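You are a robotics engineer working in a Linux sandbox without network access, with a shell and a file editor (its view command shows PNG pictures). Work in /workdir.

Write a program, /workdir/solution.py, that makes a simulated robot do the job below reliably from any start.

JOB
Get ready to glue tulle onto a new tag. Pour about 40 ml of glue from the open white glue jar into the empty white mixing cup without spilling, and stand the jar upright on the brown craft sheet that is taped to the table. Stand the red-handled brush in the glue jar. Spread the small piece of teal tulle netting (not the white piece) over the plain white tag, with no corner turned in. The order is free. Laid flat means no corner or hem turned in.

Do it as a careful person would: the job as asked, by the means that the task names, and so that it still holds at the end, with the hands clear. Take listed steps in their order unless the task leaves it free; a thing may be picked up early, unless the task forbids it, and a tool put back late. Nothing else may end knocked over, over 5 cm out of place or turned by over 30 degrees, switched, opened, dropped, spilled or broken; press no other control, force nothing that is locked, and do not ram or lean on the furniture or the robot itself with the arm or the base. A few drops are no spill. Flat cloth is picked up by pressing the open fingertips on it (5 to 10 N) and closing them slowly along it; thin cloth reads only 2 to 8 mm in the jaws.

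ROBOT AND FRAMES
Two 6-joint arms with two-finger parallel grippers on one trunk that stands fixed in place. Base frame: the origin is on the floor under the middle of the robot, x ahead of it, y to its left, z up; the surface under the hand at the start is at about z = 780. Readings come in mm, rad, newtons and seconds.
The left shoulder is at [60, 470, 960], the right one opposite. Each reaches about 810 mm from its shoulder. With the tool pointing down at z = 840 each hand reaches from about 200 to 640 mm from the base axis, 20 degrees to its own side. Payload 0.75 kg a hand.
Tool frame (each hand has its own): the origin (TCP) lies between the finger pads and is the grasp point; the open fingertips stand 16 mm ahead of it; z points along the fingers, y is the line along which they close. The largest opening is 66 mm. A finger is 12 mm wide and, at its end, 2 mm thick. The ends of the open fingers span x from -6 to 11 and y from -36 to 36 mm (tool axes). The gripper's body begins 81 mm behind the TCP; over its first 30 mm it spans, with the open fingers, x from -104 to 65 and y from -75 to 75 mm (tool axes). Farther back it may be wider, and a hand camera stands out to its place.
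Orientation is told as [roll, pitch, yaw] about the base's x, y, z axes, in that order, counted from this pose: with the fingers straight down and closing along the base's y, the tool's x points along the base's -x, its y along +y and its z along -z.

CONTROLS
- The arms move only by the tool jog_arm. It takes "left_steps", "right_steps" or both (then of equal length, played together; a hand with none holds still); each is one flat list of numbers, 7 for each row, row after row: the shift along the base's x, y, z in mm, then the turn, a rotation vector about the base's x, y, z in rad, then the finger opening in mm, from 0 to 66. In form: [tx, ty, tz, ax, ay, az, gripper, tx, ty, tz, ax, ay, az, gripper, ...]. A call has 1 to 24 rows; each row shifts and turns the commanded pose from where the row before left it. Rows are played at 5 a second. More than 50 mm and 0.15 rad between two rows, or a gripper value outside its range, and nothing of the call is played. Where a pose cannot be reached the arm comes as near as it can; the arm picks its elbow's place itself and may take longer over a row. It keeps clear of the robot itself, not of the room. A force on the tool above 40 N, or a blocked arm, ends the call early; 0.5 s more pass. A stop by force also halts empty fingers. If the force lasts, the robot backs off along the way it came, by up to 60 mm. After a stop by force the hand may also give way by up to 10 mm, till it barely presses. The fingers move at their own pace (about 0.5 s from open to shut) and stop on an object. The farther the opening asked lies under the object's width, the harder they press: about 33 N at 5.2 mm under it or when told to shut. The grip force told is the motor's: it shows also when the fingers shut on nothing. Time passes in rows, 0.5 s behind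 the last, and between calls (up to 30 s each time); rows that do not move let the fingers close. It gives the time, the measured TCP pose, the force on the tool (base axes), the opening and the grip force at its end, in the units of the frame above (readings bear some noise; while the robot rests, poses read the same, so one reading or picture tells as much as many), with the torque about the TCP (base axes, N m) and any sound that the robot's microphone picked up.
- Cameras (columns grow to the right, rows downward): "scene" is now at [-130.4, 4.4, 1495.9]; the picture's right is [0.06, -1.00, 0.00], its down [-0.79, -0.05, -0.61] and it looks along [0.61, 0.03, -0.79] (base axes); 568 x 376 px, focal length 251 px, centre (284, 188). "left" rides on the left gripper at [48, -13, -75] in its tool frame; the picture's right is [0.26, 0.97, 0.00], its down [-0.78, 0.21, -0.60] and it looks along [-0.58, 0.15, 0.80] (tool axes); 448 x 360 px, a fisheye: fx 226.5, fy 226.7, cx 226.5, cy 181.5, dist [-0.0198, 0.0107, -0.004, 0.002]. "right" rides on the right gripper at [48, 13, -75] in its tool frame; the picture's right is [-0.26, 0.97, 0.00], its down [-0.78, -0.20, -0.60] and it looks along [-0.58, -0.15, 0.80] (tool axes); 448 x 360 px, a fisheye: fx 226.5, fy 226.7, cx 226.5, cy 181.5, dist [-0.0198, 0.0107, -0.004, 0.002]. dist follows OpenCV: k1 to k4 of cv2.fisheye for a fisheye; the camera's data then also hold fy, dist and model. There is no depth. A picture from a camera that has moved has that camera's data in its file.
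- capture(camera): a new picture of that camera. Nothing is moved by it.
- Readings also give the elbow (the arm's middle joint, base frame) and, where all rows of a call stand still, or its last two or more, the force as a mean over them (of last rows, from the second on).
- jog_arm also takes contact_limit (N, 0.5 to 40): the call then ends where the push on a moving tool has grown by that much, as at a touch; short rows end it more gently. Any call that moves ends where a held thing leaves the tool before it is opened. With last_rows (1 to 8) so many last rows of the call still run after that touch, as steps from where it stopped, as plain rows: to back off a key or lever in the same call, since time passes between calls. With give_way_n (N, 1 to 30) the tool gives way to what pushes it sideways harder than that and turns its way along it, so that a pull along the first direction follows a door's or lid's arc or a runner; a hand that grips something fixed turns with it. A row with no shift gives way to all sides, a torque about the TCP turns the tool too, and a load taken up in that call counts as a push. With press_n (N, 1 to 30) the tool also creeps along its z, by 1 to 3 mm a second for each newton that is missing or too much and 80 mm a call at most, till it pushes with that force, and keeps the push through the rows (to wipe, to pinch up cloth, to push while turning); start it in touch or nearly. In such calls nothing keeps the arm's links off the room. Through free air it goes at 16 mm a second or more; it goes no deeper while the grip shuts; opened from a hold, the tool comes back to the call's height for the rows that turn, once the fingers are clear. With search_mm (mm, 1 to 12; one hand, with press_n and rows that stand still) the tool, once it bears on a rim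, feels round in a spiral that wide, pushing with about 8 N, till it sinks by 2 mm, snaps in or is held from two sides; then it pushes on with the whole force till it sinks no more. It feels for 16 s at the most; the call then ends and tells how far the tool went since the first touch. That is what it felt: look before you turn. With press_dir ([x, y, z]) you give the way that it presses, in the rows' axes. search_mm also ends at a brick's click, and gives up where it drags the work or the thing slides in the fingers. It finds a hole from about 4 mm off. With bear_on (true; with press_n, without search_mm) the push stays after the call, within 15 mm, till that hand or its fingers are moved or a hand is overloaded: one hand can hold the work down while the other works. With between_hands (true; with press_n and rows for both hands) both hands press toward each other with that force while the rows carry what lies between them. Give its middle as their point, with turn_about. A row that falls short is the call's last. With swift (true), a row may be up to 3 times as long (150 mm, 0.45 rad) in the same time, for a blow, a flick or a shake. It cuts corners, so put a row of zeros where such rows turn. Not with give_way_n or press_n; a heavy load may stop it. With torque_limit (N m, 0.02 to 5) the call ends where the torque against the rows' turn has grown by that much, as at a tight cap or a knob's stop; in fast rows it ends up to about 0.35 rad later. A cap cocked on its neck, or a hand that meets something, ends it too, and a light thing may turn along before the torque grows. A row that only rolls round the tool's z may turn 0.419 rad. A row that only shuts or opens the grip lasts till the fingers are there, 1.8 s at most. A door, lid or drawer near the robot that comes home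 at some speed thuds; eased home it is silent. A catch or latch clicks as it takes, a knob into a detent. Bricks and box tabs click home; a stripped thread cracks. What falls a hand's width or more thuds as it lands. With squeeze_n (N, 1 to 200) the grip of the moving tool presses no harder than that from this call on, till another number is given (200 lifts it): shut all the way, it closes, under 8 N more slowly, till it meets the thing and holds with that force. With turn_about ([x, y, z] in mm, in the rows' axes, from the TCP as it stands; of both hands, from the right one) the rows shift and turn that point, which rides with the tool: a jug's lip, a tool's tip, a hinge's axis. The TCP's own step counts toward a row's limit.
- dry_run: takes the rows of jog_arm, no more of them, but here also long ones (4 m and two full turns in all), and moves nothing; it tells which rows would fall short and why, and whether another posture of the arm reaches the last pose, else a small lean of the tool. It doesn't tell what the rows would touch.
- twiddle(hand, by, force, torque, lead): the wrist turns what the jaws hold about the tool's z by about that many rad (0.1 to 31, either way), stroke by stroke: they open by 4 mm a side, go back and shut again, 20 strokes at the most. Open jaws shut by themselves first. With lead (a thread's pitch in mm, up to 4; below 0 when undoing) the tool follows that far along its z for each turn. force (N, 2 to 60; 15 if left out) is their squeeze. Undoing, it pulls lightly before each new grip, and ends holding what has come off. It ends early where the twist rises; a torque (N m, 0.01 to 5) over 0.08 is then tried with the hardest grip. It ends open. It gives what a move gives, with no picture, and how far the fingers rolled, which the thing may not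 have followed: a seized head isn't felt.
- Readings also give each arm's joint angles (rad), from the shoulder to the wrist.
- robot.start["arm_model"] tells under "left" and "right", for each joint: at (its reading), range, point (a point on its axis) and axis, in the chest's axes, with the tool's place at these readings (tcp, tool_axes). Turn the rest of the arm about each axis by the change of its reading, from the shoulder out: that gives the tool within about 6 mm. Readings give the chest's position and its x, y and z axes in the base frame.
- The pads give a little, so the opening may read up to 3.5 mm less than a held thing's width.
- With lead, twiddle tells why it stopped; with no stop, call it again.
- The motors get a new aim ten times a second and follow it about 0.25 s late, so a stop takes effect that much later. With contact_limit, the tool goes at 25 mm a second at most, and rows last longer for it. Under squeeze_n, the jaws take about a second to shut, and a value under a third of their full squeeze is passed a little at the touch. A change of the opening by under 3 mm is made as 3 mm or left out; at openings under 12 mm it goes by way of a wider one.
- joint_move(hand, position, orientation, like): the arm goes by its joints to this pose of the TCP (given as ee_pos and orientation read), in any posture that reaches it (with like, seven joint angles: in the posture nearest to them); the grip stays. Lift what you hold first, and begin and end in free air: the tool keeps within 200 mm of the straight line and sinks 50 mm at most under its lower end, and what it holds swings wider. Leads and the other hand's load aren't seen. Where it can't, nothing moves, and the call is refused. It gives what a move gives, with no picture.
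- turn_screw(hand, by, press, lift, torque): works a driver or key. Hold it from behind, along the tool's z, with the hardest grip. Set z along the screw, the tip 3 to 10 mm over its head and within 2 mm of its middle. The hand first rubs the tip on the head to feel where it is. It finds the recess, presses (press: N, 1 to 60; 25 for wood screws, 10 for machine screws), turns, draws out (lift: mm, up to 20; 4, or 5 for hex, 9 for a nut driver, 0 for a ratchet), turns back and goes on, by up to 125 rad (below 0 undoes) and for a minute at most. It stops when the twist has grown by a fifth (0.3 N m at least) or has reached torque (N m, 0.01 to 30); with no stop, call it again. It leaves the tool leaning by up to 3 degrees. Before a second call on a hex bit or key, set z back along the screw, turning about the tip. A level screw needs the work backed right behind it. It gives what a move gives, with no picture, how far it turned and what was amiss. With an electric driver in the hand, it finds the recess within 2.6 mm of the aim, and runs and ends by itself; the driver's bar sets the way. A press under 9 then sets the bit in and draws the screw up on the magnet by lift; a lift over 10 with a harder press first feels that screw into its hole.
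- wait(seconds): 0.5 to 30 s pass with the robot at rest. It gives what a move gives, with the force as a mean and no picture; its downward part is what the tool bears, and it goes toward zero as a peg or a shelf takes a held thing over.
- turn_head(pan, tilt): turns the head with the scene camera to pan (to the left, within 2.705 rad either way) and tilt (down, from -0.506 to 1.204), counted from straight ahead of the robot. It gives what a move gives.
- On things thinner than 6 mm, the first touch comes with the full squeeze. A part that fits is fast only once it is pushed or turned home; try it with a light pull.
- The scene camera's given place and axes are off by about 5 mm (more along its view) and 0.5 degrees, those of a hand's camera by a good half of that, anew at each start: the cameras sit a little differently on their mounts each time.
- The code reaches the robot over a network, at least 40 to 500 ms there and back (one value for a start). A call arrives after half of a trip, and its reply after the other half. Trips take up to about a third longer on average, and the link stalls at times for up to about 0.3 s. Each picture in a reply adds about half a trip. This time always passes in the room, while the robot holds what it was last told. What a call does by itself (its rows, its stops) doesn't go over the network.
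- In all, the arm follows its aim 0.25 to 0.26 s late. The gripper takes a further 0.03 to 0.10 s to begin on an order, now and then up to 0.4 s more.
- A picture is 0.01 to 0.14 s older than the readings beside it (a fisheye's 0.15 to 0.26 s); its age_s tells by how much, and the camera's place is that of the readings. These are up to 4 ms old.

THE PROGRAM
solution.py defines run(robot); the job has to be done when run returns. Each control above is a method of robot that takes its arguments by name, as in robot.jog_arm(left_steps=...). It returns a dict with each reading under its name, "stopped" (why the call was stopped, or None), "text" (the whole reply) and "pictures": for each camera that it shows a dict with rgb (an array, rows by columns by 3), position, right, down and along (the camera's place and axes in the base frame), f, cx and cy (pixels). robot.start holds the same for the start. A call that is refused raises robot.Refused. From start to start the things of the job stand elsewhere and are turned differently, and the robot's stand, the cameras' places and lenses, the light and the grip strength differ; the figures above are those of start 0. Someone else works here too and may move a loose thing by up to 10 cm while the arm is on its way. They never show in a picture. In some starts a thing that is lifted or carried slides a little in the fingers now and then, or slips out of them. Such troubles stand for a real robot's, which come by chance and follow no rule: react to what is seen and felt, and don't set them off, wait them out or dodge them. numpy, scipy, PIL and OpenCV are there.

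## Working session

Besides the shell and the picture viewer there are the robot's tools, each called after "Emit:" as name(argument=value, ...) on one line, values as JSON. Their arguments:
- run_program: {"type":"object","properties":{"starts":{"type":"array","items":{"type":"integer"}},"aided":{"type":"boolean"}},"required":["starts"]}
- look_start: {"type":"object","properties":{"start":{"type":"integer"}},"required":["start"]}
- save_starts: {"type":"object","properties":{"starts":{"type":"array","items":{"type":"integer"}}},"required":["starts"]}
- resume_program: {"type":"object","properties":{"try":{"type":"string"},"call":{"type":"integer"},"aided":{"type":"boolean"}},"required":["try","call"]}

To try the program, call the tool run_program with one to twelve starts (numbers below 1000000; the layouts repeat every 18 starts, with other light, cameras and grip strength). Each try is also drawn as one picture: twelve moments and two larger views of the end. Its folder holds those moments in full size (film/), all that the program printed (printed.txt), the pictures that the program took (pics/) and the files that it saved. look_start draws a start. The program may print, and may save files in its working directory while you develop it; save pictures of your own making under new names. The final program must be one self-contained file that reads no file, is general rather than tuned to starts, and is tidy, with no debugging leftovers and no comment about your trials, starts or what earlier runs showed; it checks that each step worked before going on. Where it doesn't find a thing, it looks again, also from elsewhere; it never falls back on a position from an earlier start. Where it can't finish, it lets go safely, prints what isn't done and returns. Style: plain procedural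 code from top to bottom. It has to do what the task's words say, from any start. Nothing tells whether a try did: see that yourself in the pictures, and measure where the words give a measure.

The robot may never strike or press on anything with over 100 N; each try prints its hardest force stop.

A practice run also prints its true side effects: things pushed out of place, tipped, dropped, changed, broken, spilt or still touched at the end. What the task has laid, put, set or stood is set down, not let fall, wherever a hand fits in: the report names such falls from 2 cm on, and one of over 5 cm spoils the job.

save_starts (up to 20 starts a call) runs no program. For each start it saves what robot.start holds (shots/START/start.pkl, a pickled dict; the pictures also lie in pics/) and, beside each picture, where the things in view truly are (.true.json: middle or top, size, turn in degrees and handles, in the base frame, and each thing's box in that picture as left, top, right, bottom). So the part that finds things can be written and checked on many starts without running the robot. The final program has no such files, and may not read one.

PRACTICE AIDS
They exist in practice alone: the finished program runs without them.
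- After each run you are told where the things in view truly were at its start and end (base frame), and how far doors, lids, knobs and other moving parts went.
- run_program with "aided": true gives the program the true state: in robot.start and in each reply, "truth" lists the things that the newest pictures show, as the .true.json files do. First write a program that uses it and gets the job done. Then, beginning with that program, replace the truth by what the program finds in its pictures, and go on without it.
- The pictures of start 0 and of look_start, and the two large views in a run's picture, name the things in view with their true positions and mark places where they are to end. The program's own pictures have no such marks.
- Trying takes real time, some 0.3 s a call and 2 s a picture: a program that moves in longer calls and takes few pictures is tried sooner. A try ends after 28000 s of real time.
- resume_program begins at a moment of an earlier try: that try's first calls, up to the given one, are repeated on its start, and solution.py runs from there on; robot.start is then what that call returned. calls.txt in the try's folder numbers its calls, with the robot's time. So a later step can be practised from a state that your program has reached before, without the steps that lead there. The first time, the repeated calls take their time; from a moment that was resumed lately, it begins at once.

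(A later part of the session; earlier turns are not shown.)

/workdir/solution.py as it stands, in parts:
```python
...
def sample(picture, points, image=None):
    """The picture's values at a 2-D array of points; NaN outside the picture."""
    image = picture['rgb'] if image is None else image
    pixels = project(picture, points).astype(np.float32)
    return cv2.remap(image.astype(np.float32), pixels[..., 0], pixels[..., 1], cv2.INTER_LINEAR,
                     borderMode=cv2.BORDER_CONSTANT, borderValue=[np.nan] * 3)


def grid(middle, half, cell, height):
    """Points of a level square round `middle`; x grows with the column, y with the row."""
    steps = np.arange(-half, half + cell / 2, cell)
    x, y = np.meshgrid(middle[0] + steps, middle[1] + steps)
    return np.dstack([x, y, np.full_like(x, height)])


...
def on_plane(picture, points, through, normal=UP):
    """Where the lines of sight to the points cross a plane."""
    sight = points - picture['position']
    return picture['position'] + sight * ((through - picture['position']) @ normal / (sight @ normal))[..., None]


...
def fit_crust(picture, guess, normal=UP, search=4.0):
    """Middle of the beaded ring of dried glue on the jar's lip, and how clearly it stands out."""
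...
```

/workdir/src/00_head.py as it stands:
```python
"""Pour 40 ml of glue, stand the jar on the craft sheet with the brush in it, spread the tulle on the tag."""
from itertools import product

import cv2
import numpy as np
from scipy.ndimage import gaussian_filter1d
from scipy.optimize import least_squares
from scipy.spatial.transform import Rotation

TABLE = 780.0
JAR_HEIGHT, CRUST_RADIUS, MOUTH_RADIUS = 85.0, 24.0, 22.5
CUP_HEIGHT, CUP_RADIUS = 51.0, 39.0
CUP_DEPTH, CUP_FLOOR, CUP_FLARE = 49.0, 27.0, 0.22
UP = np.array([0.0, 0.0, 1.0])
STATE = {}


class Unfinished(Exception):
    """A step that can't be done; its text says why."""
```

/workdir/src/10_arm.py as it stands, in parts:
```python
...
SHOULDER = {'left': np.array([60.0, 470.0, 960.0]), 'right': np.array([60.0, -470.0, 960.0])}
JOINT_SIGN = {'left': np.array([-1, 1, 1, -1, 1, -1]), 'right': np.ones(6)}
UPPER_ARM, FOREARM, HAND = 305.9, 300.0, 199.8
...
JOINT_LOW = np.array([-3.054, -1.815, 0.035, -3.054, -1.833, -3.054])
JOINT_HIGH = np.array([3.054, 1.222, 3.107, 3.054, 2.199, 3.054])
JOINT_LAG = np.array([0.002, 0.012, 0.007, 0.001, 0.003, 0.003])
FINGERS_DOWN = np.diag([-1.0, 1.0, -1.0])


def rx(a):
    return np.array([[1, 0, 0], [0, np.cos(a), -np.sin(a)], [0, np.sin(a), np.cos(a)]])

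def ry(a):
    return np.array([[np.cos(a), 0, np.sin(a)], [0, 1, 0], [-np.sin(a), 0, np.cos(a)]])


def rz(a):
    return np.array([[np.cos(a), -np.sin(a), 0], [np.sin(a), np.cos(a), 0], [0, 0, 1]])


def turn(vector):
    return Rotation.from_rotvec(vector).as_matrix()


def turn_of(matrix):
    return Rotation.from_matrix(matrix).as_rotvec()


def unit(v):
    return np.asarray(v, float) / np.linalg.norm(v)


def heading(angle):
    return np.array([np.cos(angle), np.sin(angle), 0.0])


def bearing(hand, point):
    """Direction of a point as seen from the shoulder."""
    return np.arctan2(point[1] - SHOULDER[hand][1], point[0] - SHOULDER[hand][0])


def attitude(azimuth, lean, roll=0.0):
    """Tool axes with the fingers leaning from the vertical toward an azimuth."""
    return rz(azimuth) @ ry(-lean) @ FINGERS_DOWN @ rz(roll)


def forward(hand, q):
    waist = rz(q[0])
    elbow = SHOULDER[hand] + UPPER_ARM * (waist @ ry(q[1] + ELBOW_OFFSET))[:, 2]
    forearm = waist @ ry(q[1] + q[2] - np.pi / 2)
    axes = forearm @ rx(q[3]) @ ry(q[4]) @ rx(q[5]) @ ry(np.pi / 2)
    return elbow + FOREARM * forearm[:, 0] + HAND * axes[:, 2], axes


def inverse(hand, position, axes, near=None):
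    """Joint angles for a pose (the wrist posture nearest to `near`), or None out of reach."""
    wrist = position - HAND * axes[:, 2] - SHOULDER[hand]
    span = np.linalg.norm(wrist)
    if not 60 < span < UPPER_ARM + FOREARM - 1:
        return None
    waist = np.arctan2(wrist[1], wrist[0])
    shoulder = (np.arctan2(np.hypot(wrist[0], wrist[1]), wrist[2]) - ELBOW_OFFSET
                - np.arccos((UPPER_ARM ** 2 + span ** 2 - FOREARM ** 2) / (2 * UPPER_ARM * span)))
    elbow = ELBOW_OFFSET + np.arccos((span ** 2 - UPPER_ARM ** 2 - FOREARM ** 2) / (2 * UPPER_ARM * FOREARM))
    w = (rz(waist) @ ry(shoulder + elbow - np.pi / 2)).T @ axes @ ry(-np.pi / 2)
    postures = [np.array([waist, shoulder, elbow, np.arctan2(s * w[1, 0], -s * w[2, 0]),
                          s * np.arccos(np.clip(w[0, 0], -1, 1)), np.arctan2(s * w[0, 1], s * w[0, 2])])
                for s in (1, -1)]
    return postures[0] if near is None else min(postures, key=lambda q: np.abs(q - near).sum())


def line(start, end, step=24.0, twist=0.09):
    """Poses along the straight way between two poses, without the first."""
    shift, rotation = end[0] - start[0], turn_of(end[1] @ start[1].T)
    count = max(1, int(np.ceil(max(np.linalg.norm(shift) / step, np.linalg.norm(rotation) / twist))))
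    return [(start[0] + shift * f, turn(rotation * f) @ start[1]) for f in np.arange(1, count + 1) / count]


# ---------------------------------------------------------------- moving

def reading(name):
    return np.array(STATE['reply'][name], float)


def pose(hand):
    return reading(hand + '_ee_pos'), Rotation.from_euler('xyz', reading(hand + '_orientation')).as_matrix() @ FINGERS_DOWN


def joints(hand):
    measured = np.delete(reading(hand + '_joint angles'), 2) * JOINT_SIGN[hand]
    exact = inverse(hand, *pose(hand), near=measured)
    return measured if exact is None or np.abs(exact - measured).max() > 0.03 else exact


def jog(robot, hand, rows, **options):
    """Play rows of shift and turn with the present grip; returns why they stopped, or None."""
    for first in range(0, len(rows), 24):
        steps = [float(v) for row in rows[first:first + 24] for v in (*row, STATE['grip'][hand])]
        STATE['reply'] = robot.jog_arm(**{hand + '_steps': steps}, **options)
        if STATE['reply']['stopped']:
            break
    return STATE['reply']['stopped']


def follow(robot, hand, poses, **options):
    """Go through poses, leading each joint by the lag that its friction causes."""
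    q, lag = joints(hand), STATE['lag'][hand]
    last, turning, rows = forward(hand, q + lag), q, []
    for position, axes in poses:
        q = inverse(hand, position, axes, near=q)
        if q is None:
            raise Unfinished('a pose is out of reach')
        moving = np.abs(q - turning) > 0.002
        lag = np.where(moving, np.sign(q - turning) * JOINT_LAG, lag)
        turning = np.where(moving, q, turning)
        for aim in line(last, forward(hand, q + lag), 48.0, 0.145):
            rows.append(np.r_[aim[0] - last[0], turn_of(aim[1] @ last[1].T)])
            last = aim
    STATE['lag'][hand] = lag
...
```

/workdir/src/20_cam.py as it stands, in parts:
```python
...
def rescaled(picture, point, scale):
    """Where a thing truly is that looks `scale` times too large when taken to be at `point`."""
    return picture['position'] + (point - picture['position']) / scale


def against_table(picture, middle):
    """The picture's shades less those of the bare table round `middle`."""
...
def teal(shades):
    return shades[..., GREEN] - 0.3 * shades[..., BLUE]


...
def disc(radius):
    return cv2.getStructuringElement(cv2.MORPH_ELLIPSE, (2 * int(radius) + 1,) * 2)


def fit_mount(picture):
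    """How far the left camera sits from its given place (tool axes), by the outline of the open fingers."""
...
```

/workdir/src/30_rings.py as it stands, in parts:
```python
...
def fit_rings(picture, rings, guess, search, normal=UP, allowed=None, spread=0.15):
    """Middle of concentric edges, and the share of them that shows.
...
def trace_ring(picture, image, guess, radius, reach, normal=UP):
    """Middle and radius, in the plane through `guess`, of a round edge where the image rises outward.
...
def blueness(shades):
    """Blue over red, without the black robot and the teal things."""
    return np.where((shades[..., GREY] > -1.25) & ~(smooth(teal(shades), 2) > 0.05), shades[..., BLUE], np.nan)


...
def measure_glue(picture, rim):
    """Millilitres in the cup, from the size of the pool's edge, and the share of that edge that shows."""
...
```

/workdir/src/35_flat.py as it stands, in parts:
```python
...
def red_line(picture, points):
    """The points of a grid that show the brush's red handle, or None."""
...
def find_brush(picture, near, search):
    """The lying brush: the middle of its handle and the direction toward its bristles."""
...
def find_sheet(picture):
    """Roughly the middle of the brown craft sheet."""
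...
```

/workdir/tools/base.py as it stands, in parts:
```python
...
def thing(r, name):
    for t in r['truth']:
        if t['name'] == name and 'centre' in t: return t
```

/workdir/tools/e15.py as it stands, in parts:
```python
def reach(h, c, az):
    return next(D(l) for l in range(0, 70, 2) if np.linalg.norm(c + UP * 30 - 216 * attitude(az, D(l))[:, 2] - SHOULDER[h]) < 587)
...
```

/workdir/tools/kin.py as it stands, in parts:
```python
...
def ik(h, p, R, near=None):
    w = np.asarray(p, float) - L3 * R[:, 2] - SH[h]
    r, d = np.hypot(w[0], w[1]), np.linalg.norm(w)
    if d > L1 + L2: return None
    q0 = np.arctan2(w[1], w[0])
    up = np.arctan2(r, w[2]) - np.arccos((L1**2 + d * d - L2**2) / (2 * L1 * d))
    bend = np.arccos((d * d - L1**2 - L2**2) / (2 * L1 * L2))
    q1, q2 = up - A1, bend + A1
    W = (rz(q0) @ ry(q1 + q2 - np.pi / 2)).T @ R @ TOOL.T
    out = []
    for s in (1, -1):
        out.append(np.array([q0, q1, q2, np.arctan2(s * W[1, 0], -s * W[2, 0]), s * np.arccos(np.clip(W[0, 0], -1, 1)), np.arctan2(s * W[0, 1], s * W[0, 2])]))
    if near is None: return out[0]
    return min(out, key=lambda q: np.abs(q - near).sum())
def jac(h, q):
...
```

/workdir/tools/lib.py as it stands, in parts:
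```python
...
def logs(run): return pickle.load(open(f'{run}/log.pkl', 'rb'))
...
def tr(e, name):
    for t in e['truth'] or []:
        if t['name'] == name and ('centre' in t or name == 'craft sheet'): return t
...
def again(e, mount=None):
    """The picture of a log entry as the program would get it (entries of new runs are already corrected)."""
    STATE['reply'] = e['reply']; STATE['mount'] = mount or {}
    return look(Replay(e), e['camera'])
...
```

```bash
cd /workdir && python3 - <<'EOF'
s=open('src/00_head.py').read()
s=s[:s.index('class Unfinished')]+'''class Unfinished(Exception):
    """A step that went wrong; its text says how."""


'''
open('src/00_head.py','w').write(s)
s=open('src/10_arm.py').read()
s=s[:s.index('# ---------------------------------------------------------------- moving')]
s=s.replace("FINGERS_DOWN = np.diag([-1.0, 1.0, -1.0])\n","""FINGERS_DOWN = np.diag([-1.0, 1.0, -1.0])
FINGERTIPS = np.array([4.0, 0.0, 16.0])
HAND_BALLS = np.array([[52, -13, -85, 32], [0, 25, -40, 22], [0, -25, -40, 22], [0, 45, -112, 34], [0, -45, -112, 34],
                       [-70, 0, -112, 38], [35, 0, -135, 35]], float)
""")
s=s.replace('''def bearing(hand, point):
    """Direction of a point as seen from the shoulder."""
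    return np.arctan2(point[1] - SHOULDER[hand][1], point[0] - SHOULDER[hand][0])
''','''def angle_of(direction):
    return np.arctan2(direction[1], direction[0])


def apart(a, b):
    """Level distance between two points."""
    return np.hypot(a[0] - b[0], a[1] - b[1])


def bearing(hand, point):
    """Direction of a point as seen from the shoulder."""
    return angle_of(point[:2] - SHOULDER[hand][:2])
''')
s=s.replace('''def forward(hand, q):''','''def tipped(azimuth, lean):
    """The turn that leans fingers from the vertical toward an azimuth."""
    return turn(heading(azimuth - np.pi / 2) * lean)


def forward(hand, q):''')
s=s.replace("def inverse(hand, position, axes, near=None):","def inverse(hand, position, axes, near=0.0):").replace("    return postures[0] if near is None else min(","    return min(")
s=s.replace('''def line(start''','''def in_reach(hand, position, axes):
    """Whether the arm takes a pose with some room to spare."""
    q = inverse(hand, position, axes)
    return (q is not None and np.linalg.norm(position - HAND * axes[:, 2] - SHOULDER[hand]) < 590
            and (q > JOINT_LOW + 0.07).all() and (q < JOINT_HIGH - 0.07).all())


def pulled_in(hand, position, axes):
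    """The pose, shifted toward the shoulder if the arm is too short for it."""
    wrist = position - HAND * axes[:, 2] - SHOULDER[hand]
    most = np.sqrt(max(600.0 ** 2 - wrist[2] ** 2, 1.0))
    return position - wrist * [1, 1, 0] * max(0.0, 1 - most / np.hypot(wrist[0], wrist[1])), axes


def clearance(position, axes, others=('jar', 'cup')):
    """The least gap between the hand's bulk and the table or the standing things."""
    middles, radii = position + HAND_BALLS[:, :3] @ axes.T, HAND_BALLS[:, 3]
    gaps = [middles[:, 2] - radii - TABLE + 15]
    for name, radius, height in (('jar', 34.0, JAR_HEIGHT), ('cup', CUP_RADIUS, CUP_HEIGHT)):
        if name in others and name in STATE['seen']:
            aside = np.linalg.norm((middles - STATE['seen'][name]['at'])[:, :2], axis=1) - radius
            gaps.append(np.hypot(np.maximum(aside, 0), np.maximum(middles[:, 2] - TABLE - height, 0)) - radii)
    return np.min(gaps)


def line(start''')
s+='''# ---------------------------------------------------------------- moving

SAFE_HEIGHT = 945.0
PARKED = {'left': np.array([300.0, 560.0, 1080.0]), 'right': np.array([300.0, -480.0, 1050.0])}


def reading(name):
    return np.array(STATE['reply'][name], float)


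def pose(hand):
    return reading(hand + '_ee_pos'), Rotation.from_euler('xyz', reading(hand + '_orientation')).as_matrix() @ FINGERS_DOWN


def opening(hand):
    return float(reading(hand + '_gripper_width'))


def joints(hand):
    measured = np.delete(reading(hand + '_joint angles'), 2) * JOINT_SIGN[hand]
    exact = inverse(hand, *pose(hand), near=measured)
    return measured if exact is None or np.abs(exact - measured).max() > 0.03 else exact


def jog(robot, hand, rows):
    """Play rows of shift and turn with the present grip; returns why they stopped, or None."""
    for first in range(0, len(rows), 24):
        steps = [float(v) for row in rows[first:first + 24] for v in (*row, STATE['grip'][hand])]
        STATE['reply'] = robot.jog_arm(**{hand + '_steps': steps})
        if STATE['reply']['stopped']: note('STOPPED', hand, STATE['reply']['stopped'], opening(hand))  # DEV
        load = STATE['load'].get(hand)
        if load and opening(hand) < load['least']:
            del STATE['load'][hand]
            raise Unfinished(f"the {load['name']} slipped out of the fingers")
        if STATE['reply']['stopped']:
            break
    return STATE['reply']['stopped']


def follow(robot, hand, poses):
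    """Go through poses, leading each joint by the lag that its friction causes. A stopped move is taken up again twice."""
    for _ in range(3):
        q, lag = joints(hand), STATE['lag'][hand]
        last, turning, rows = forward(hand, q + lag), q, []
        for aim in poses:
            q = inverse(hand, *pulled_in(hand, *aim), near=q)
            if q is None:
                raise Unfinished('a pose is out of reach')
            moving = np.abs(q - turning) > 0.002
            lag = np.where(moving, np.sign(q - turning) * JOINT_LAG, lag)
            turning = np.where(moving, q, turning)
            for row_end in line(last, forward(hand, q + lag), 48.0, 0.145):
                rows.append(np.r_[row_end[0] - last[0], turn_of(row_end[1] @ last[1].T)])
                last = row_end
        STATE['lag'][hand] = lag
        if not jog(robot, hand, rows):
            return
        STATE['lag'][hand], now = np.zeros(6), pose(hand)
        nearest = int(np.argmin([len(line(now, aim, 2.0, 0.01)) for aim in poses]))
        poses = line(now, poses[nearest], 10.0, 0.05) + poses[nearest + 1:]
    raise Unfinished(f"the {hand} arm was stopped: {STATE['reply']['stopped']}")


def move(robot, hand, position, axes, step=20.0, within=None):
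    """Go straight to a pose; with `within` (mm), correct until the readings are that near."""
    follow(robot, hand, line(pose(hand), (position, axes), step))
    for _ in range(4 if within else 0):
        now = pose(hand)
        if np.linalg.norm(now[0] - position) < within and np.linalg.norm(turn_of(now[1] @ axes.T)) < 0.02:
            break
        follow(robot, hand, line(now, (position, axes)))


def travel(robot, hand, position, axes, step=36.0, floor=SAFE_HEIGHT):
    """Rise over everything on the table, swing the joints round to a pose and sink to it, easing in and out."""
    def raised(place, tool):
        return pulled_in(hand, np.r_[place[:2], max(place[2], floor)], tool)

    start = pose(hand)
    first, last = inverse(hand, *raised(*start), near=joints(hand)), inverse(hand, *raised(position, axes))
    if first is None or last is None:
        raise Unfinished('a pose is out of reach')
    count = 2 + int(np.abs(last - first).max() / 0.15)
    corners = [start] + [raised(*forward(hand, q)) for q in np.linspace(first, last, count)] + [(position, axes)]
    fine = [p for a, b in zip(corners, corners[1:]) for p in line(a, b, step / 8, step / 2100)]
    times = np.linspace(0, 1, 3 + int(len(fine) / 8 * 1.4))[1:]
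    follow(robot, hand, [fine[int(round(t * t * (3 - 2 * t) * (len(fine) - 1)))] for t in times])


def touch_down(robot, hand, position, axes, press):
    """Sink toward a pose in which something touches, till the soft joints have given way by `press` mm."""
    aim, short = position + 6 * UP, 0.0
    while True:
        follow(robot, hand, line(forward(hand, joints(hand) + STATE['give']), (aim, axes), 3.0) + [(aim, axes)])
        short = pose(hand)[0][2] - aim[2]
        if short > 3:
            STATE['lag'][hand] = STATE['lag'][hand] + inverse(hand, *pulled_in(hand, aim, axes), near=joints(hand)) - joints(hand)
        note('  touch', aim[2] - position[2], short, reading(hand + '_contact_force'))  # DEV
        if short > press - 1.5:
            return
        aim = aim - UP * (press - short)
        if aim[2] < position[2] - press - 25:
            raise Unfinished('the table was not felt where it should be')


def work_fingers(robot, hand, widths):
    """Take the fingers through these openings, one in each row, with the arm still."""
    STATE['grip'][hand] = float(widths[-1])
    STATE['reply'] = robot.jog_arm(**{hand + '_steps': [float(v) for w in widths for v in (0, 0, 0, 0, 0, 0, w)]})


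def hold(hand, name, least):
    """Note what the fingers have shut on, and where; from now on an opening under `least` means that it is lost."""
    if opening(hand) < least:
        raise Unfinished(f'the fingers missed the {name}')
    STATE['load'][hand] = dict(name=name, least=least, taken=pose(hand))


def release(robot, hand, widths):
    STATE['load'].pop(hand, None)
    work_fingers(robot, hand, widths)


def park(robot, hand):
    if np.linalg.norm(pose(hand)[0] - PARKED[hand]) > 40:
        travel(robot, hand, PARKED[hand], attitude(0, 0), floor=1000.0)


'''
s=s.replace('''    aim, short = position + 6 * UP, 0.0
    while True:
        follow(robot, hand, line(forward(hand, joints(hand) + STATE['give']), (aim, axes), 3.0) + [(aim, axes)])
        short = pose(hand)[0][2] - aim[2]
        if short > 3:
            STATE['lag'][hand] = STATE['lag'][hand] + inverse(hand, *pulled_in(hand, aim, axes), near=joints(hand)) - joints(hand)
        note('  touch', aim[2] - position[2], short, reading(hand + '_contact_force'))  # DEV
        if short > press - 1.5:
            return
        aim = aim - UP * (press - short)
        if aim[2] < position[2] - press - 25:
            raise Unfinished('the table was not felt where it should be')
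''','''    aim = position - min(press - 3, 3) * UP
    follow(robot, hand, line(pose(hand), (aim, axes), 3.0) + [(aim, axes)])
    while (short := pose(hand)[0][2] - aim[2]) < press - 1.5:
        note('  touch', aim[2] - position[2], short, reading(hand + '_contact_force'))  # DEV
        if aim[2] < position[2] - press - 20:
            raise Unfinished('the table was not felt where it should be')
        deeper = press - max(short, 0.0)
        aim = aim - deeper * UP
        jog(robot, hand, [np.r_[0, 0, -deeper / 2, 0, 0, 0]] * 2 + [np.zeros(6)])
    note('  touched', aim[2] - position[2], short, reading(hand + '_contact_force'))  # DEV
    q = joints(hand)
    STATE['lag'][hand] = STATE['lag'][hand] + inverse(hand, *pulled_in(hand, aim, axes), near=q) - q
''')
open('src/10_arm.py','w').write(s)
EOF
cat > src/40_search.py <<'EOF'
# ---------------------------------------------------------------- looking for things

FINDERS = {'jar': find_jar, 'cup': find_cup, 'tag': find_tag, 'tulle': find_tulle, 'brush': find_brush,
           'bare spot': find_bare_spot}
SURVEY = [np.array([x, y, TABLE]) for x, y in ((360, 400), (470, 380), (470, 170), (350, 150), (400, -40))]
JAR_GRASP = attitude(0, np.radians(45), np.pi)


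def sighting(hand, target, distance, axes, aside=12.0):
    """The pose with these axes in which the camera has a target `aside` degrees from the tool's z, clear of the fingers."""
    return target - distance * (axes @ ry(-np.radians(aside)))[:, 2] - axes @ CAMERA_PLACE[hand], axes


def look_at(robot, hand, target, distance, azimuth=None):
    """A picture of a place from above, leaning no more than reach needs; a held jar stays nearly upright."""
    outward = bearing(hand, target)
    if STATE['load'].get(hand, {}).get('name') == 'jar':
        views = [sighting(hand, target, distance, rz(outward - off) @ ry(0.17) @ JAR_GRASP, 6.0)
                 for off in np.radians([90, 70, 50, 30])]
    else:
        upright = attitude(outward if azimuth is None else azimuth, 0)
        views = [sighting(hand, target, distance, tipped(outward, lean) @ upright) for lean in np.radians(np.arange(0, 55, 3))]
    view = next((view for view in views if in_reach(hand, *view)), views[-1])
    travel(robot, hand, *pulled_in(hand, *view), step=16.0 if hand in STATE['load'] else 36.0,
           floor=min(SAFE_HEIGHT, max(view[0][2], 900.0)))
    return look(robot, hand)


def notice(name, picture, near, search):
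    """Look for a thing in a picture and keep what is found."""
    found = FINDERS[name](picture, near, search)
    note('  notice', name, found and (found['at'], found['score']), compare(name, found))  # DEV
    if found:
        STATE['seen'][name] = found
    return found


def calibrate(robot):
    """Find how the left camera sits on its mount, from three pictures of the open fingers over the table."""
    shifts = [fit_mount(look_at(robot, 'left', place, 260))[0] for place in (SURVEY[0], SURVEY[1], SURVEY[2])]
    STATE['mount']['left'] = np.median(shifts, 0)
    note('mount', np.array(shifts).ravel())  # DEV


def survey(robot):
    """Look over the whole workplace and keep the clearest sight of each thing."""
    best, shifts = {}, []
    for place in SURVEY:
        picture = look_at(robot, 'left', place, 330, 0.5 * bearing('left', place))
        shifts.append(fit_mount(picture))
        for name in ('jar', 'cup', 'tag', 'tulle', 'brush'):
            found = FINDERS[name](picture, place, 230)
            if found and (name not in best or found['score'] > best[name]['score']):
                best[name] = found
    STATE['seen'].update(best)
    STATE['mount']['left'] = np.median([shift for shift, _ in sorted(shifts, key=lambda s: -s[1])[:3]], 0)
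    note('mount', STATE['mount']['left'], np.std([s[0] for s in shifts], 0))  # DEV
    for name in best: note('  survey', name, best[name]['at'], best[name]['score'], compare(name, best[name]))  # DEV


def locate(robot, name, hand='left', azimuth=None, distance=215):
    """A close sight of a thing: where it was last seen, else round that place, else anywhere on the workplace."""
    last = STATE['seen'].get(name)
    places = [(last['at'], distance)] if last else []
    places += [(last['at'] + 70 * heading(a), 300) for a in np.radians([180, 0, 90, 270])] if last else []
    places += [(place, 330) for place in SURVEY + [np.array([380.0, -170.0, TABLE])]]
    for place, far in places:
        found = notice(name, look_at(robot, hand, place, far, azimuth), place, 150 if far == distance else 230)
        if found and (far > distance or apart(found['at'], place) > 45):
            found = notice(name, look_at(robot, hand, found['at'], distance, azimuth), found['at'], 60)
        if found:
            return found
    raise Unfinished(f'the {name} was not found')


EOF
python3 - <<'EOF'
s=open('/workdir/src/40_search.py').read()
a=s.index('def calibrate'); b=s.index('def survey'); open('/workdir/src/40_search.py','w').write(s[:a]+s[b:])
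EOF
cat > src/50_tulle.py <<'EOF'
# ---------------------------------------------------------------- the tulle

ON_CLOTH, BESIDE_CLOTH = 15.0, 8.0
HOVER = 105.0


def tips_at(point, axes):
    """The TCP that puts the lowest corner of the fingertips on a point."""
    return point - axes @ FINGERTIPS + UP * 5 * abs(axes[2, 0])


def plan_pinch(tulle):
    """Cost, side and tool axes of the best pinch across a side of the tulle; the side facing the robot is liked best."""
    plans = [(np.inf, None, None)]
    for (outward, middle), way in product(tulle['sides'], (1, -1)):
        for lean in np.arange(0, 35, 2):
            axes = attitude(angle_of(outward) + way * np.pi / 2, np.radians(lean))
            low = tips_at(middle, axes)
            if in_reach('left', low, axes) and in_reach('left', low - HOVER * axes[:, 2], axes):
                cost = 60 * (1 + outward[0]) + 20 * outward[1] + 0.5 * lean + 10 * max(0, 12 - clearance(low, axes))
                plans.append((cost, (outward, middle), axes))
                break
    return min(plans, key=lambda plan: plan[0])


def slide_tulle_nearer(robot):
    """Slide the tulle into the left hand's reach under the shut fingertips of the right hand."""
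    move(robot, 'left', *pulled_in('left', pose('left')[0] + [0, 200, 60], pose('left')[1]))
    start = locate(robot, 'tulle', 'right')['at']
    way = unit([min(0.0, 440 - start[0]), max(-55 - start[1], 20), 0])
    length = next((d for d in range(30, 220, 5) if apart(start + d * way, SHOULDER['left']) < 645), 220)
    outward = bearing('right', start + length * way)
    axes = next((attitude(outward, lean) for lean in np.radians(np.arange(0, 40, 3))
                 if in_reach('right', tips_at(start + length * way + 50 * UP, attitude(outward, lean)), attitude(outward, lean))),
                attitude(outward, 0.7))
    STATE['grip']['right'] = 0.0
    move(robot, 'right', tips_at(start, axes) - HOVER * axes[:, 2], axes)
    found = notice('tulle', look(robot, 'right'), start, 40)
    if found:
        low = tips_at(np.r_[found['at'][:2], TABLE + 1] + 15 * way, axes)
        move(robot, 'right', low + 22 * UP, axes, within=3)
        touch_down(robot, 'right', low, axes, 5)
        jog(robot, 'right', [np.r_[7 * way, 0, 0, 0]] * int(length / 7))
        move(robot, 'right', pose('right')[0] + 60 * UP, axes, step=8)
        found['at'] = found['at'] + length * way
    STATE['grip']['right'] = 66.0
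    park(robot, 'right')


def side_offset(picture, middle, outward):
    """How far outward of `middle` the tulle's side runs in a picture from just above it, or None."""
    shades = against_table(picture, middle)
    clear = cv2.erode((shades[..., GREY] > -1.0).astype(np.uint8), disc(3)) > 0
    flat = sample(picture, grid(middle, 28, 0.5, outward, np.cross(UP, outward)), np.where(clear, teal(shades), np.nan))
    counts, sums = np.isfinite(flat).sum(0), np.nansum(flat, 0)
    steps = [sums[k - 24:k].sum() / max(counts[k - 24:k].sum(), 1) - sums[k:k + 24].sum() / max(counts[k:k + 24].sum(), 1)
             for k in range(26, 88)]
    return (np.argmax(steps) + 25.5) * 0.5 - 28 if max(steps) > 0.018 else None


def pinch_tulle(robot):
    """Pinch up one hem, with one finger on the cloth and one beside it. Returns on which side of the tool's y it hangs."""
    tulle = locate(robot, 'tulle', azimuth=np.radians(-80))
    STATE.setdefault('tulle area', tulle['area'])
    cost, side, axes = plan_pinch(tulle)
    if cost > 30 and apart(tulle['at'], SHOULDER['left']) > 660:
        slide_tulle_nearer(robot)
        tulle = locate(robot, 'tulle', azimuth=np.radians(-80))
        cost, side, axes = plan_pinch(tulle)
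    if side is None:
        raise Unfinished('the tulle is out of reach')
    note('pinch', cost, side[0], np.degrees(np.arccos(-axes[2, 2])), tulle['area'], tulle['size'], tuls())  # DEV
    STATE['grip']['left'] = ON_CLOTH + BESIDE_CLOTH
    axes = turn(np.cross(side[0], UP) * STATE['pinch tilt']) @ axes
    travel(robot, 'left', tips_at(side[1], axes) - HOVER * axes[:, 2], axes, floor=900.0)
    nearer = notice('tulle', look(robot, 'left'), tulle['at'], 40)
    if not nearer or apart(nearer['at'], tulle['at']) > 25:
        raise Unfinished('the tulle was no longer in its place')
    outward, middle = max(nearer['sides'], key=lambda other: other[0] @ side[0])
    middle[2] = TABLE + 1
    for _ in range(3):
        low = tips_at(middle - outward * (ON_CLOTH - BESIDE_CLOTH) / 2, axes)
        move(robot, 'left', low + 24 * UP, axes, step=15, within=2)
        offset = side_offset(look(robot, 'left'), middle, outward)
        note('  side offset', offset)  # DEV
        if offset is None:
            raise Unfinished('the tulle was no longer in its place')
        middle = middle + offset * outward
        if abs(offset) < 5:
            break
    touch_down(robot, 'left', low + offset * outward, axes, 7)
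    note('  down', (pose('left')[0] - low - offset * outward) @ outward, side_offset(look(robot, 'left'), middle, outward), tuls())  # DEV
    work_fingers(robot, 'left', [*np.repeat(np.arange(ON_CLOTH + BESIDE_CLOTH - 4, 2, -4), 2), 0, 0, 0])
    note('  shut', opening('left'), tuls())  # DEV
    if opening('left') < 0.35:
        STATE['pinch tilt'] -= np.radians(2)
        move(robot, 'left', pose('left')[0] + 30 * UP, axes, step=8)
    hold('left', 'tulle', 0.35)
    move(robot, 'left', pose('left')[0] + 95 * UP, axes, step=8)
    return -np.sign(axes[:, 1] @ outward)


def plan_draw(tag, side):
    """Tool axes and way for drawing the hanging tulle out along the tag, from whichever end leaves more room."""
    plans = []
    for way in (1, -1):
        back = way * heading(tag['angle'])
        for lean in np.arange(0, 41, 2):
            axes = tipped(bearing('left', tag['at']), np.radians(lean)) @ attitude(angle_of(side * back) - np.pi / 2, 0)
            path = [tips_at(tag['at'] + along * back + up * UP, axes) for along, up in ((50, 120), (33, 49), (-7, 12), (-27, 4))]
            if all(in_reach('left', position, axes) for position in path):
                gap = min(clearance(position, axes) for position in path)
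                plans.append((lean + 5 * max(0, 20 - gap) + abs(inverse('left', path[0], axes)[5]), axes, back))
                break
    if not plans:
        raise Unfinished('the tag is out of reach')
    note('draw', [p[0] for p in plans])  # DEV
    return min(plans, key=lambda plan: plan[0])[1:]


def lay_tulle(robot, side):
    """Let the hanging tulle's free hem touch the tag, draw the cloth out flat from there and let go just above it."""
    tag = STATE['seen'].get('tag') or locate(robot, 'tag', distance=260)
    for _ in range(4):
        axes, back = plan_draw(tag, side)
        travel(robot, 'left', tips_at(tag['at'] + 20 * back + 120 * UP, axes), axes, step=20)
        found = notice('tag', look(robot, 'left'), tag['at'], 40)
        if found and apart(found['at'], tag['at']) < 30 and np.cos(found['angle'] - tag['angle']) > 0.97:
            break
        tag = locate(robot, 'tag', distance=260)
    else:
        raise Unfinished('the tag was not seen clearly')
    turned = rz(found['angle'] - tag['angle'])
    axes, back = turned @ axes, turned @ back
    middle = np.r_[found['at'][:2], np.clip(found['at'][2], TABLE - 14, TABLE + 16)]
    for along, up, step in ((48, 89, 12), (33, 49, 8), (-7, 12, 8)):
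        move(robot, 'left', tips_at(middle + along * back + up * UP, axes), axes, step)
    move(robot, 'left', tips_at(middle - 27 * back + 4 * UP, axes), axes, step=4, within=1.5)
    look(robot, 'left'); note('  laid', tuls(), reading('left_contact_force'))  # DEV
    release(robot, 'left', [6, 12, 12])
    move(robot, 'left', pose('left')[0] + 50 * UP, axes, step=6)


def tulle_is_spread(robot):
    """Whether the tulle lies open over the tag."""
    STATE['grip']['left'] = 66.0
    place = STATE['seen']['tag']['at']
    picture = look_at(robot, 'left', place, 200)
    tag = notice('tag', picture, place, 60) or STATE['seen']['tag']
    tulle = notice('tulle', picture, place, 90)
    if not tulle:
        return False
    along, across = rz(-tag['angle'])[:2] @ (tulle['at'] - tag['at'])
    share = tulle['area'] / STATE['tulle area']
    note('SPREAD', along, across, share, tulle['size'], tuls(), true_offset())  # DEV
    return abs(along) < 28 and abs(across) < 16 and share > 0.8


def spread_tulle(robot):
    lay_tulle(robot, pinch_tulle(robot))
    if not tulle_is_spread(robot):
        raise Unfinished("the tulle doesn't lie open over the tag")


EOF
cat > src/60_jar.py <<'EOF'
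# ---------------------------------------------------------------- the jar

WANTED = 40.0
LIP = np.array([25.0, 0.0, 0.0])


def sight_crust(picture, guess, search):
    """The middle of the jar's mouth from close by, or None."""
    grey = picture['shades'][..., GREY]
    middle, share = fit_rings(picture, [(grey, MOUTH_RADIUS, 0.03)], guess, search, spread=0.2)
    middle, clear = fit_crust(picture, on_plane(picture, middle, guess))
    note('  crust', middle, middle - guess, share, clear)  # DEV
    return middle if share > 0.35 and clear > 0.17 else None


def grasp_jar(robot):
    """Take the jar by its neck, from above and behind, so that the camera looks into its mouth."""
    STATE['grip']['left'] = 66.0
    mouth = locate(robot, 'jar')['at']
    mouth[2] = TABLE + JAR_HEIGHT
    plans = []
    for off in (70, 55, 85, 40, 100, 25, -70, -40):
        azimuth = bearing('left', mouth) - np.radians(off)
        axes = rz(azimuth) @ JAR_GRASP
        if in_reach('left', mouth, axes) and in_reach('left', mouth + 80 * UP, axes):
            plans.append((len(plans) + 3 * max(0, 20 - clearance(mouth - 5 * UP, axes, ['cup'])), azimuth, axes))
    if not plans:
        raise Unfinished('the jar is out of reach')
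    _, azimuth, axes = min(plans, key=lambda plan: plan[0])
    offset = -3 * heading(azimuth) - 5 * UP
    travel(robot, 'left', mouth + offset + 75 * UP, axes)
    for height, search in ((30, 30), (0, 10), (0, 7)):
        found = sight_crust(look(robot, 'left'), mouth, search)
        if found is None:
            move(robot, 'left', pose('left')[0] + 40 * UP, axes)
            raise Unfinished('the jar was no longer in its place')
        mouth = found
        if height or np.linalg.norm(pose('left')[0] - mouth - offset) > 2:
            move(robot, 'left', mouth + offset + height * UP, axes, step=8, within=1.5)
    work_fingers(robot, 'left', [61, 56, 0, 0, 0])
    note('jar shut', opening('left'), reading('left_grip_force'), rz(-azimuth) @ (pose('left')[0] - mouth))  # DEV
    hold('left', 'jar', 48.0)
    STATE['mouth'] = pose('left')[1].T @ (mouth - pose('left')[0])
    move(robot, 'left', pose('left')[0] + 85 * UP, axes, step=10)
    check_grip(look(robot, 'left'))


def check_grip(picture):
    """See where the jar's mouth now sits in the fingers."""
    position, axes = pose('left')
    middle, clear = fit_crust(picture, position + axes @ STATE['mouth'], axes @ JAR_GRASP.T @ UP)
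    if clear > 0.15:
        STATE['mouth'] = axes.T @ (middle - position)
    note('  grip', JAR_GRASP @ STATE['mouth'], clear, opening('left'), true_jar())  # DEV


def pouring_pose(rim, azimuth, tilt):
    """The pose that holds the jar's lip over the cup's middle, as low as the jar's body allows."""
    jar = rz(azimuth) @ ry(tilt)
    lip = rim + UP * np.interp(np.degrees(tilt), [0, 30, 45, 60, 75, 90], [97, 78, 54, 39, 29, 22]) - 2 * heading(azimuth)
    return lip - jar @ LIP - jar @ JAR_GRASP @ STATE['mouth'], jar @ JAR_GRASP


def tilt_jar(robot, rim, azimuth, start, end, rest=0):
    """Tilt from one angle to another (degrees) about the lip, and rest for some rows."""
    tilts = np.linspace(start, end, 2 + int(abs(end - start) / 3.0))[1:]
    follow(robot, 'left', [pouring_pose(rim, azimuth, np.radians(tilt)) for tilt in [*tilts] + [end] * rest])


def track_cup(picture, rim):
    """The cup's rim near where it was, of which the jar or the picture's edge may hide half; None if it has gone."""
    outward = -np.clip(blueness(against_table(picture, rim)), -0.03, 0.3)
    middle, _ = fit_rings(picture, [(outward, CUP_RADIUS, 0.01)], rim, 16, spread=0.1)
    middle, radius, share = trace_ring(picture, outward, middle, CUP_RADIUS, 3)
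    note('  rim', rescaled(picture, middle, radius / CUP_RADIUS) - rim, share)  # DEV
    return rescaled(picture, middle, radius / CUP_RADIUS) if share > 0.25 else None


def pour_glue(robot):
    rim = locate(robot, 'cup', distance=225)['at']
    azimuth = bearing('left', rim) - np.radians(90)
    travel(robot, 'left', *pouring_pose(rim, azimuth, np.radians(10)), step=14, floor=930.0)
    tilt = 10.0
    for aim in [30.0, *np.arange(35, 100, 2.5)]:
        tilt_jar(robot, rim, azimuth, tilt, aim, rest=6)
        tilt = aim
        picture = look(robot, 'left')
        check_grip(picture)
        found = track_cup(picture, rim)
        if found is not None:
            rim = found
        volume, share = measure_glue(picture, rim)
        note('tilt', tilt, 'volume', volume, share)  # DEV
        if volume > 30 and share > 0.3:
            break
    tilt_jar(robot, rim, azimuth, tilt, 38.0, rest=10)
    for _ in range(2):
        picture = look(robot, 'left')
        found = track_cup(picture, rim)
        if found is not None:
            rim = found
        note('POURED', measure_glue(picture, rim))  # DEV
        tilt_jar(robot, rim, azimuth, 38.0, 38.0, rest=10)
    tilt_jar(robot, rim, azimuth, 38.0, 0.0)
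    STATE['poured'] = True


def set_jar_down(robot, spot):
    """Stand the held jar on a place and see that it stands there."""
    mouth = np.r_[spot[:2], TABLE + JAR_HEIGHT]
    for off in np.radians([50, 40, 30, 20]):
        axes = rz(bearing('left', spot) - off) @ ry(-0.04) @ JAR_GRASP
        low = mouth - axes @ STATE['mouth']
        if in_reach('left', low + 70 * UP, axes):
            break
    travel(robot, 'left', low + 25 * UP, axes, step=16)
    move(robot, 'left', low + 18 * UP, axes, within=3)
    touch_down(robot, 'left', low, axes, 7)
    note('jar down', true_jar())  # DEV
    move(robot, 'left', pose('left')[0] - 1.5 * UP, axes)
    release(robot, 'left', [57, 62, 66, 66])
    mouth = pose('left')[0] + axes @ STATE['mouth']
    move(robot, 'left', pose('left')[0] + 60 * UP, axes, step=8)
    found = sight_crust(look(robot, 'left'), mouth, 20)
    STATE['seen']['jar'] = dict(at=mouth if found is None else found)
    note('JAR', true_jar())  # DEV
    if found is None:
        raise Unfinished("the jar doesn't stand where it was set down")


def choose_spot(robot):
    """Find a bare place on the craft sheet, on its side toward the left shoulder."""
    park(robot, 'left')
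    for pan in (0.1, 0.35, -0.15):
        STATE['reply'] = robot.turn_head(pan=pan, tilt=0.8)
        middle = find_sheet(look(robot, 'scene'))
        if middle is not None:
            STATE['seen']['bare spot'] = dict(at=middle - 150 * heading(bearing('left', middle)))
            return


def pour_and_set_down(robot):
    STATE['grip']['left'] = 66.0
    spot = locate(robot, 'bare spot', distance=280)['at']
    grasp_jar(robot)
    if not STATE['poured']:
        pour_glue(robot)
    set_jar_down(robot, spot)


EOF
cat > src/70_brush.py <<'EOF'
# ---------------------------------------------------------------- the brush

GRIP_TO_TIP = 128.0
BRUSH_IN_HAND = np.array([4.0, 0.0, 11.0])


def plan_pick(hand, point, along):
    """Tool axes for taking the handle at a point, the bristles on the camera's side; None if it is too far."""
    for lean in np.radians(np.arange(0, 25, 2)):
        for way in (1, -1):
            axes = turn(way * lean * along) @ attitude(angle_of(-along), 0)
            if all(in_reach(hand, tips_at(point + up * UP, axes), axes) for up in (-5, 55)):
                return axes
    return None


def grip_point(brush):
    return np.r_[(brush['at'] + (HANDLE_LENGTH / 2 + HEAD_LENGTH - GRIP_TO_TIP) * brush['along'])[:2], TABLE]


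def locate_brush(robot, hand):
    last = STATE['seen'].get('brush')
    across = angle_of(last['along']) + np.pi / 2 if last else np.pi / 2
    toward = bearing(hand, last['at']) if last else 0.0
    return locate(robot, 'brush', hand, across if np.cos(across - toward) > 0 else across + np.pi, 240)


def pick_brush(robot, hand, brush):
    """Pinch the lying brush by its handle and lift it."""
    point, along = grip_point(brush), brush['along']
    axes = plan_pick(hand, point, along)
    if axes is None:
        raise Unfinished('the brush is out of reach')
    note('brush', hand, point, along, np.degrees(np.arccos(-axes[2, 2])))  # DEV
    STATE['grip'][hand] = 32.0
    travel(robot, hand, tips_at(point + 55 * UP, axes), axes, floor=930.0)
    for height in (24, 24):
        picture = look(robot, hand)
        handle = red_line(picture, grid(point + 5 * UP, 70, 0.7))
        if handle is None or abs(handle[1] @ along) < 0.95:
            raise Unfinished('the brush was no longer in its place')
        offset = handle[0].mean(0) - point
        offset = (offset - (offset @ handle[1]) * handle[1]) * [1, 1, 0]
        note('  handle', offset, handle[1])  # DEV
        point = point + offset
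        move(robot, hand, tips_at(point + height * UP, axes), axes, step=12, within=2)
    touch_down(robot, hand, tips_at(point, axes), axes, 5)
    work_fingers(robot, hand, [24, 18, 13, 0, 0, 0])
    note('brush shut', opening(hand), true_brush())  # DEV
    hold(hand, 'brush', 3.0)
    move(robot, hand, pose(hand)[0] + 50 * UP, axes, step=8)


def lay_down(robot, hand, position, axes):
    """Set a held thing down in a pose in which it touches the table, and draw the hand back."""
    travel(robot, hand, position + 22 * UP, axes, step=16)
    touch_down(robot, hand, position, axes, 4)
    release(robot, hand, [min(opening(hand) + 8, 66), min(opening(hand) + 20, 66), min(opening(hand) + 20, 66)])
    move(robot, hand, pose(hand)[0] + 60 * UP, axes, step=10)


def pass_brush_nearer(robot):
    """The right hand lays the brush down within the left hand's reach."""
    park(robot, 'left')
    brush = locate_brush(robot, 'right')
    pick_brush(robot, 'right', brush)
    position, axes = STATE['load']['right']['taken']
    shift = np.array([0.0, max(-70 - position[1], 30), 0.0])
    lay_down(robot, 'right', position + shift, axes)
    brush['at'] = brush['at'] + shift
    STATE['grip']['right'] = 66.0
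    park(robot, 'right')


def watch_jar(robot, mouth, aside):
    """A picture from the right hand of the jar and what is above it, and the middle of the mouth as seen in it."""
    axes = attitude(bearing('right', mouth) + aside, np.radians(46))
    views = [sighting('right', mouth + 25 * UP, distance, axes) for distance in range(250, 480, 10)]
    travel(robot, 'right', *next((view for view in views if in_reach('right', *view)), views[-1]))
    picture = look(robot, 'right')
    middle, share = fit_rings(picture, [(picture['shades'][..., GREY], MOUTH_RADIUS, 0.03)], mouth, 60, spread=0.1)
    note('  watch', middle - mouth, share)  # DEV
    return picture, middle if share > 0.35 else None


def brush_over(picture, mouth, down):
    """How the handle lies to the mouth in a picture, or None.

    Returns the normal of the plane through the camera and the handle, how far the mouth is off that plane,
    and how far along the brush the handle's lower end is from the mouth.
    """
    sight = unit(mouth - picture['position'])
    across = unit(np.cross(down, sight))
    handle = red_line(picture, grid(mouth - 90 * down, 130, 1.0, across, down)[:, 70:-70])
    if handle is None:
        return None
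    cells, along = handle
    along = along * np.sign(along @ down)
    normal = unit(np.cross(along, cells.mean(0) - picture['position']))
    return normal, normal @ (mouth - picture['position']), -np.percentile((cells - mouth) @ along, 99.7), along


def insert_brush(robot):
    """Line the brush up with the jar's mouth under the right hand's eye, lower it to the bottom and let go."""
    mouth = STATE['seen']['jar']['at']
    outward = bearing('left', mouth)
    axes = attitude(outward, np.radians(72))
    down = axes[:, 0]
    position = mouth - (GRIP_TO_TIP + 30) * down - axes @ BRUSH_IN_HAND
    travel(robot, 'left', np.r_[(mouth - 170 * heading(outward))[:2], 1030.0], attitude(outward, 0.3), step=28, floor=990.0)
    move(robot, 'left', position + 20 * UP, axes)
    asides = [-0.26, 0.26]
    for _ in range(5):
        move(robot, 'left', position, axes, within=2)
        asides, sights = asides[::-1], []
        for aside in asides:
            picture, seen = watch_jar(robot, mouth, aside)
            sights.append(None if seen is None else brush_over(picture, seen, down))
        note('  sights', sights, true_brush(), true_jar())  # DEV
        if None in sights:
            raise Unfinished("the brush wasn't seen over the jar")
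        shift = np.linalg.solve([sights[0][0], sights[1][0], down], [sights[0][1], sights[1][1], 0.0])
        gap = np.mean([sight[2] for sight in sights]) - HEAD_LENGTH
        note('ALIGN', axes.T @ shift, gap, true_miss())  # DEV
        position = pose('left')[0] + shift
        if np.linalg.norm(shift) < 5:
            break
    else:
        raise Unfinished("the brush couldn't be lined up with the jar")
    move(robot, 'left', position + (gap + 80) * down, axes, step=7, within=2.5)
    look(robot, 'right'); note('brush in', true_brush(), true_jar(), true_miss())  # DEV
    release(robot, 'left', [14, 22, 40, 40])
    move(robot, 'left', pose('left')[0] - 75 * axes[:, 2], axes, step=10)
    move(robot, 'left', pose('left')[0] - 80 * heading(outward) + 70 * UP, attitude(outward, 0.3))
    return down


def stand_brush(robot):
    STATE['grip']['left'] = 66.0
    brush = locate_brush(robot, 'left')
    if plan_pick('left', grip_point(brush), brush['along']) is None:
        pass_brush_nearer(robot)
        brush = locate_brush(robot, 'left')
    pick_brush(robot, 'left', brush)
    down = insert_brush(robot)
    picture, mouth = watch_jar(robot, STATE['seen']['jar']['at'], 0.0)
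    sight = None if mouth is None else brush_over(picture, mouth, down)
    note('BRUSH', sight, true_brush(), true_jar())  # DEV
    if sight is None or abs(sight[1]) > 28 or sight[2] > 25:
        raise Unfinished("the brush doesn't stand in the jar")


EOF
cat > src/90_run.py <<'EOF'
# ---------------------------------------------------------------- the job

def let_go(robot):
    """Put back whatever a hand still holds."""
    for hand, load in list(STATE['load'].items()):
        try:
            lay_down(robot, hand, *load['taken'])
        except (Unfinished, robot.Refused) as trouble:
            print(f"The {load['name']} could not be put back: {trouble}")


def run(robot):
    STATE.update(reply=robot.start, grip={hand: 66.0 for hand in SHOULDER}, lag={hand: np.zeros(6) for hand in SHOULDER},
                 load={}, mount={}, seen={}, poured=False)
    STATE['pinch tilt'] = 0.0
    park(robot, 'right')
    choose_spot(robot)
    STATE['reply'] = robot.turn_head(pan=2, tilt=-0.5)  # DEV
    survey(robot)
    steps = (('spread the tulle over the tag', spread_tulle, 6),
             ('pour the glue and stand the jar on the sheet', pour_and_set_down, 4),
             ('stand the brush in the jar', stand_brush, 4))
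    for text, step, attempts in steps:
        if SKIP(step): continue  # DEV
        for _ in range(attempts):
            try:
                step(robot)
                break
            except (Unfinished, robot.Refused) as trouble:
                reason = str(trouble)
                note('TROUBLE', reason)  # DEV
                let_go(robot)
        else:
            print(f'Not done: {text} ({reason}).')
    for hand in SHOULDER:
        park(robot, hand)
EOF
cat > src/dev.py <<'EOF'

import pickle, sys
LOG = []
np.set_printoptions(precision=1, suppress=True, linewidth=250)
D = np.radians
OUT = open('dev.txt', 'w'); TRUE = {}
def fmt(v):
    if isinstance(v, (float, np.floating)): return f'{v:.2f}' if abs(v) < 3 else f'{v:.1f}'
    if isinstance(v, np.ndarray): return '[' + ' '.join(fmt(float(x)) for x in v.ravel()) + ']'
    if isinstance(v, (tuple, list)): return '(' + ', '.join(fmt(x) for x in v) + ')'
    return str(v)
def absorb(things):
    for t in things or []:
        if t['name'] == 'tulle piece' and max(np.ptp(np.array(t['own_corners'])[:, :2], axis=0)) > 112 and t['centre'][0] > 560: continue
        if 'centre' in t or t['name'] == 'craft sheet': TRUE[t['name']] = t
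def note(*a):
    print(f"{STATE['reply']['t']:.0f}s#{len(LOG) - 1}", *[fmt(v) for v in a], file=OUT, flush=True)
plain_look, plain_run = look, run
def look(robot, camera):
    class Tap:
        def capture(s, camera): s.r = robot.capture(camera=camera); return s.r
    tap = Tap(); pic = plain_look(tap, camera); f = sys._getframe(1); names = []
    while f and len(names) < 3: names.append(f.f_code.co_name); f = f.f_back
    LOG.append(dict(tag='<'.join(names), camera=camera, pic={k: v for k, v in pic.items() if k != 'shades'}, reply={k: v for k, v in STATE['reply'].items() if k not in ('pictures', 'text', 'arm_model')}, truth=tap.r.get('truth'), state={k: STATE.get(k) for k in ('mouth',)}))
    absorb(tap.r.get('truth')); STATE['absorbed'] = STATE['reply']['t']
    return pic
def truth(name):
    if STATE['reply']['t'] != STATE.get('absorbed'): absorb(STATE['reply'].get('truth'))
    return TRUE.get(name)
NAMES = {'jar': 'glue jar', 'cup': 'mixing cup', 'tag': 'white chipboard tag', 'tulle': 'tulle piece', 'brush': 'glue brush', 'bare spot': 'craft sheet'}
def compare(name, found):
    t = truth(NAMES[name])
    return '' if not t or not found else 'err' + fmt((found['at'] - (t.get('centre') or t['top']))[:2])
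def tuls():
    t = truth('tulle piece'); return t and f"T{fmt(np.array(t['centre']))} cz {[int(c[2]) - 780 for c in t['own_corners']]} top {t['top_z'] - 780} open {t['lies_open']}"
def true_offset():
    t, g = truth('tulle piece'), truth('white chipboard tag')
    return t and g and 'off' + fmt(rz(-D(g['yaw'] + 90))[:2] @ (np.array(t['centre']) - g['centre']))
def true_jar():
    t = truth('glue jar'); return t and f"J{fmt(np.array(t['centre']))} tilt {t['tilt']}"
def true_brush():
    t = truth('glue brush'); return t and f"B{fmt(np.array(t['centre']))} tilt {t['tilt']} z {t['foot_top_z']}"
def true_miss():
    b, j = truth('glue brush'), truth('glue jar')
    if not b or not j: return ''
    a = bearing('left', np.array(j['centre'])); tilt = D(min(b['tilt'], 180 - b['tilt'])); c = np.array(b['centre'])
    return 'miss' + fmt((rz(-a) @ (c - j['centre']))[:2] - [(c[2] - 865) * np.tan(tilt), 0])
def SKIP(step): return False
def run(robot):
    absorb(robot.start.get('truth'))
    try:
        plain_run(robot)
    except Exception as e:
        import traceback; traceback.print_exc(file=OUT); print('EXC', repr(e))
    finally:
        OUT.flush(); pickle.dump(LOG, open('log.pkl', 'wb'))
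EOF
cat > build.sh <<'EOF'
#!/bin/bash
# ./build.sh final -> clean solution.py ; ./build.sh [extra.py] -> with logging
cd /workdir
if [ "$1" = final ]; then cat src/[0-9]*.py | grep -v '# DEV$' > solution.py; else cat src/[0-9]*.py src/dev.py $1 > solution.py; fi
python3 -m py_compile solution.py
EOF
cat >> tools/lib.py <<'EOF'
def note(*a): pass
def compare(*a): return ''
STATE.update(seen={}, load={}, mount={})
EOF
./build.sh; cat > /tmp/t5.py <<'EOF'
exec(open('/workdir/tools/lib.py').read())
for s in (23,33):
    e=logs(f'runs/018_start{s}')[5]; pic=again(e); c=np.array(tr(e,'glue brush')['centre']); h=red_line(pic,grid(c,200,1.0)); print(h[0].min(0),h[0].max(0),c, find_brush(pic,c,100))
EOF
python3 /tmp/t5.py
```

```text
[303.  -9. 785.] [383.  -2. 785.] [338.  -5. 785.] None
[242. -52. 785.] [329. -45. 785.] [288. -55. 785.] None
```

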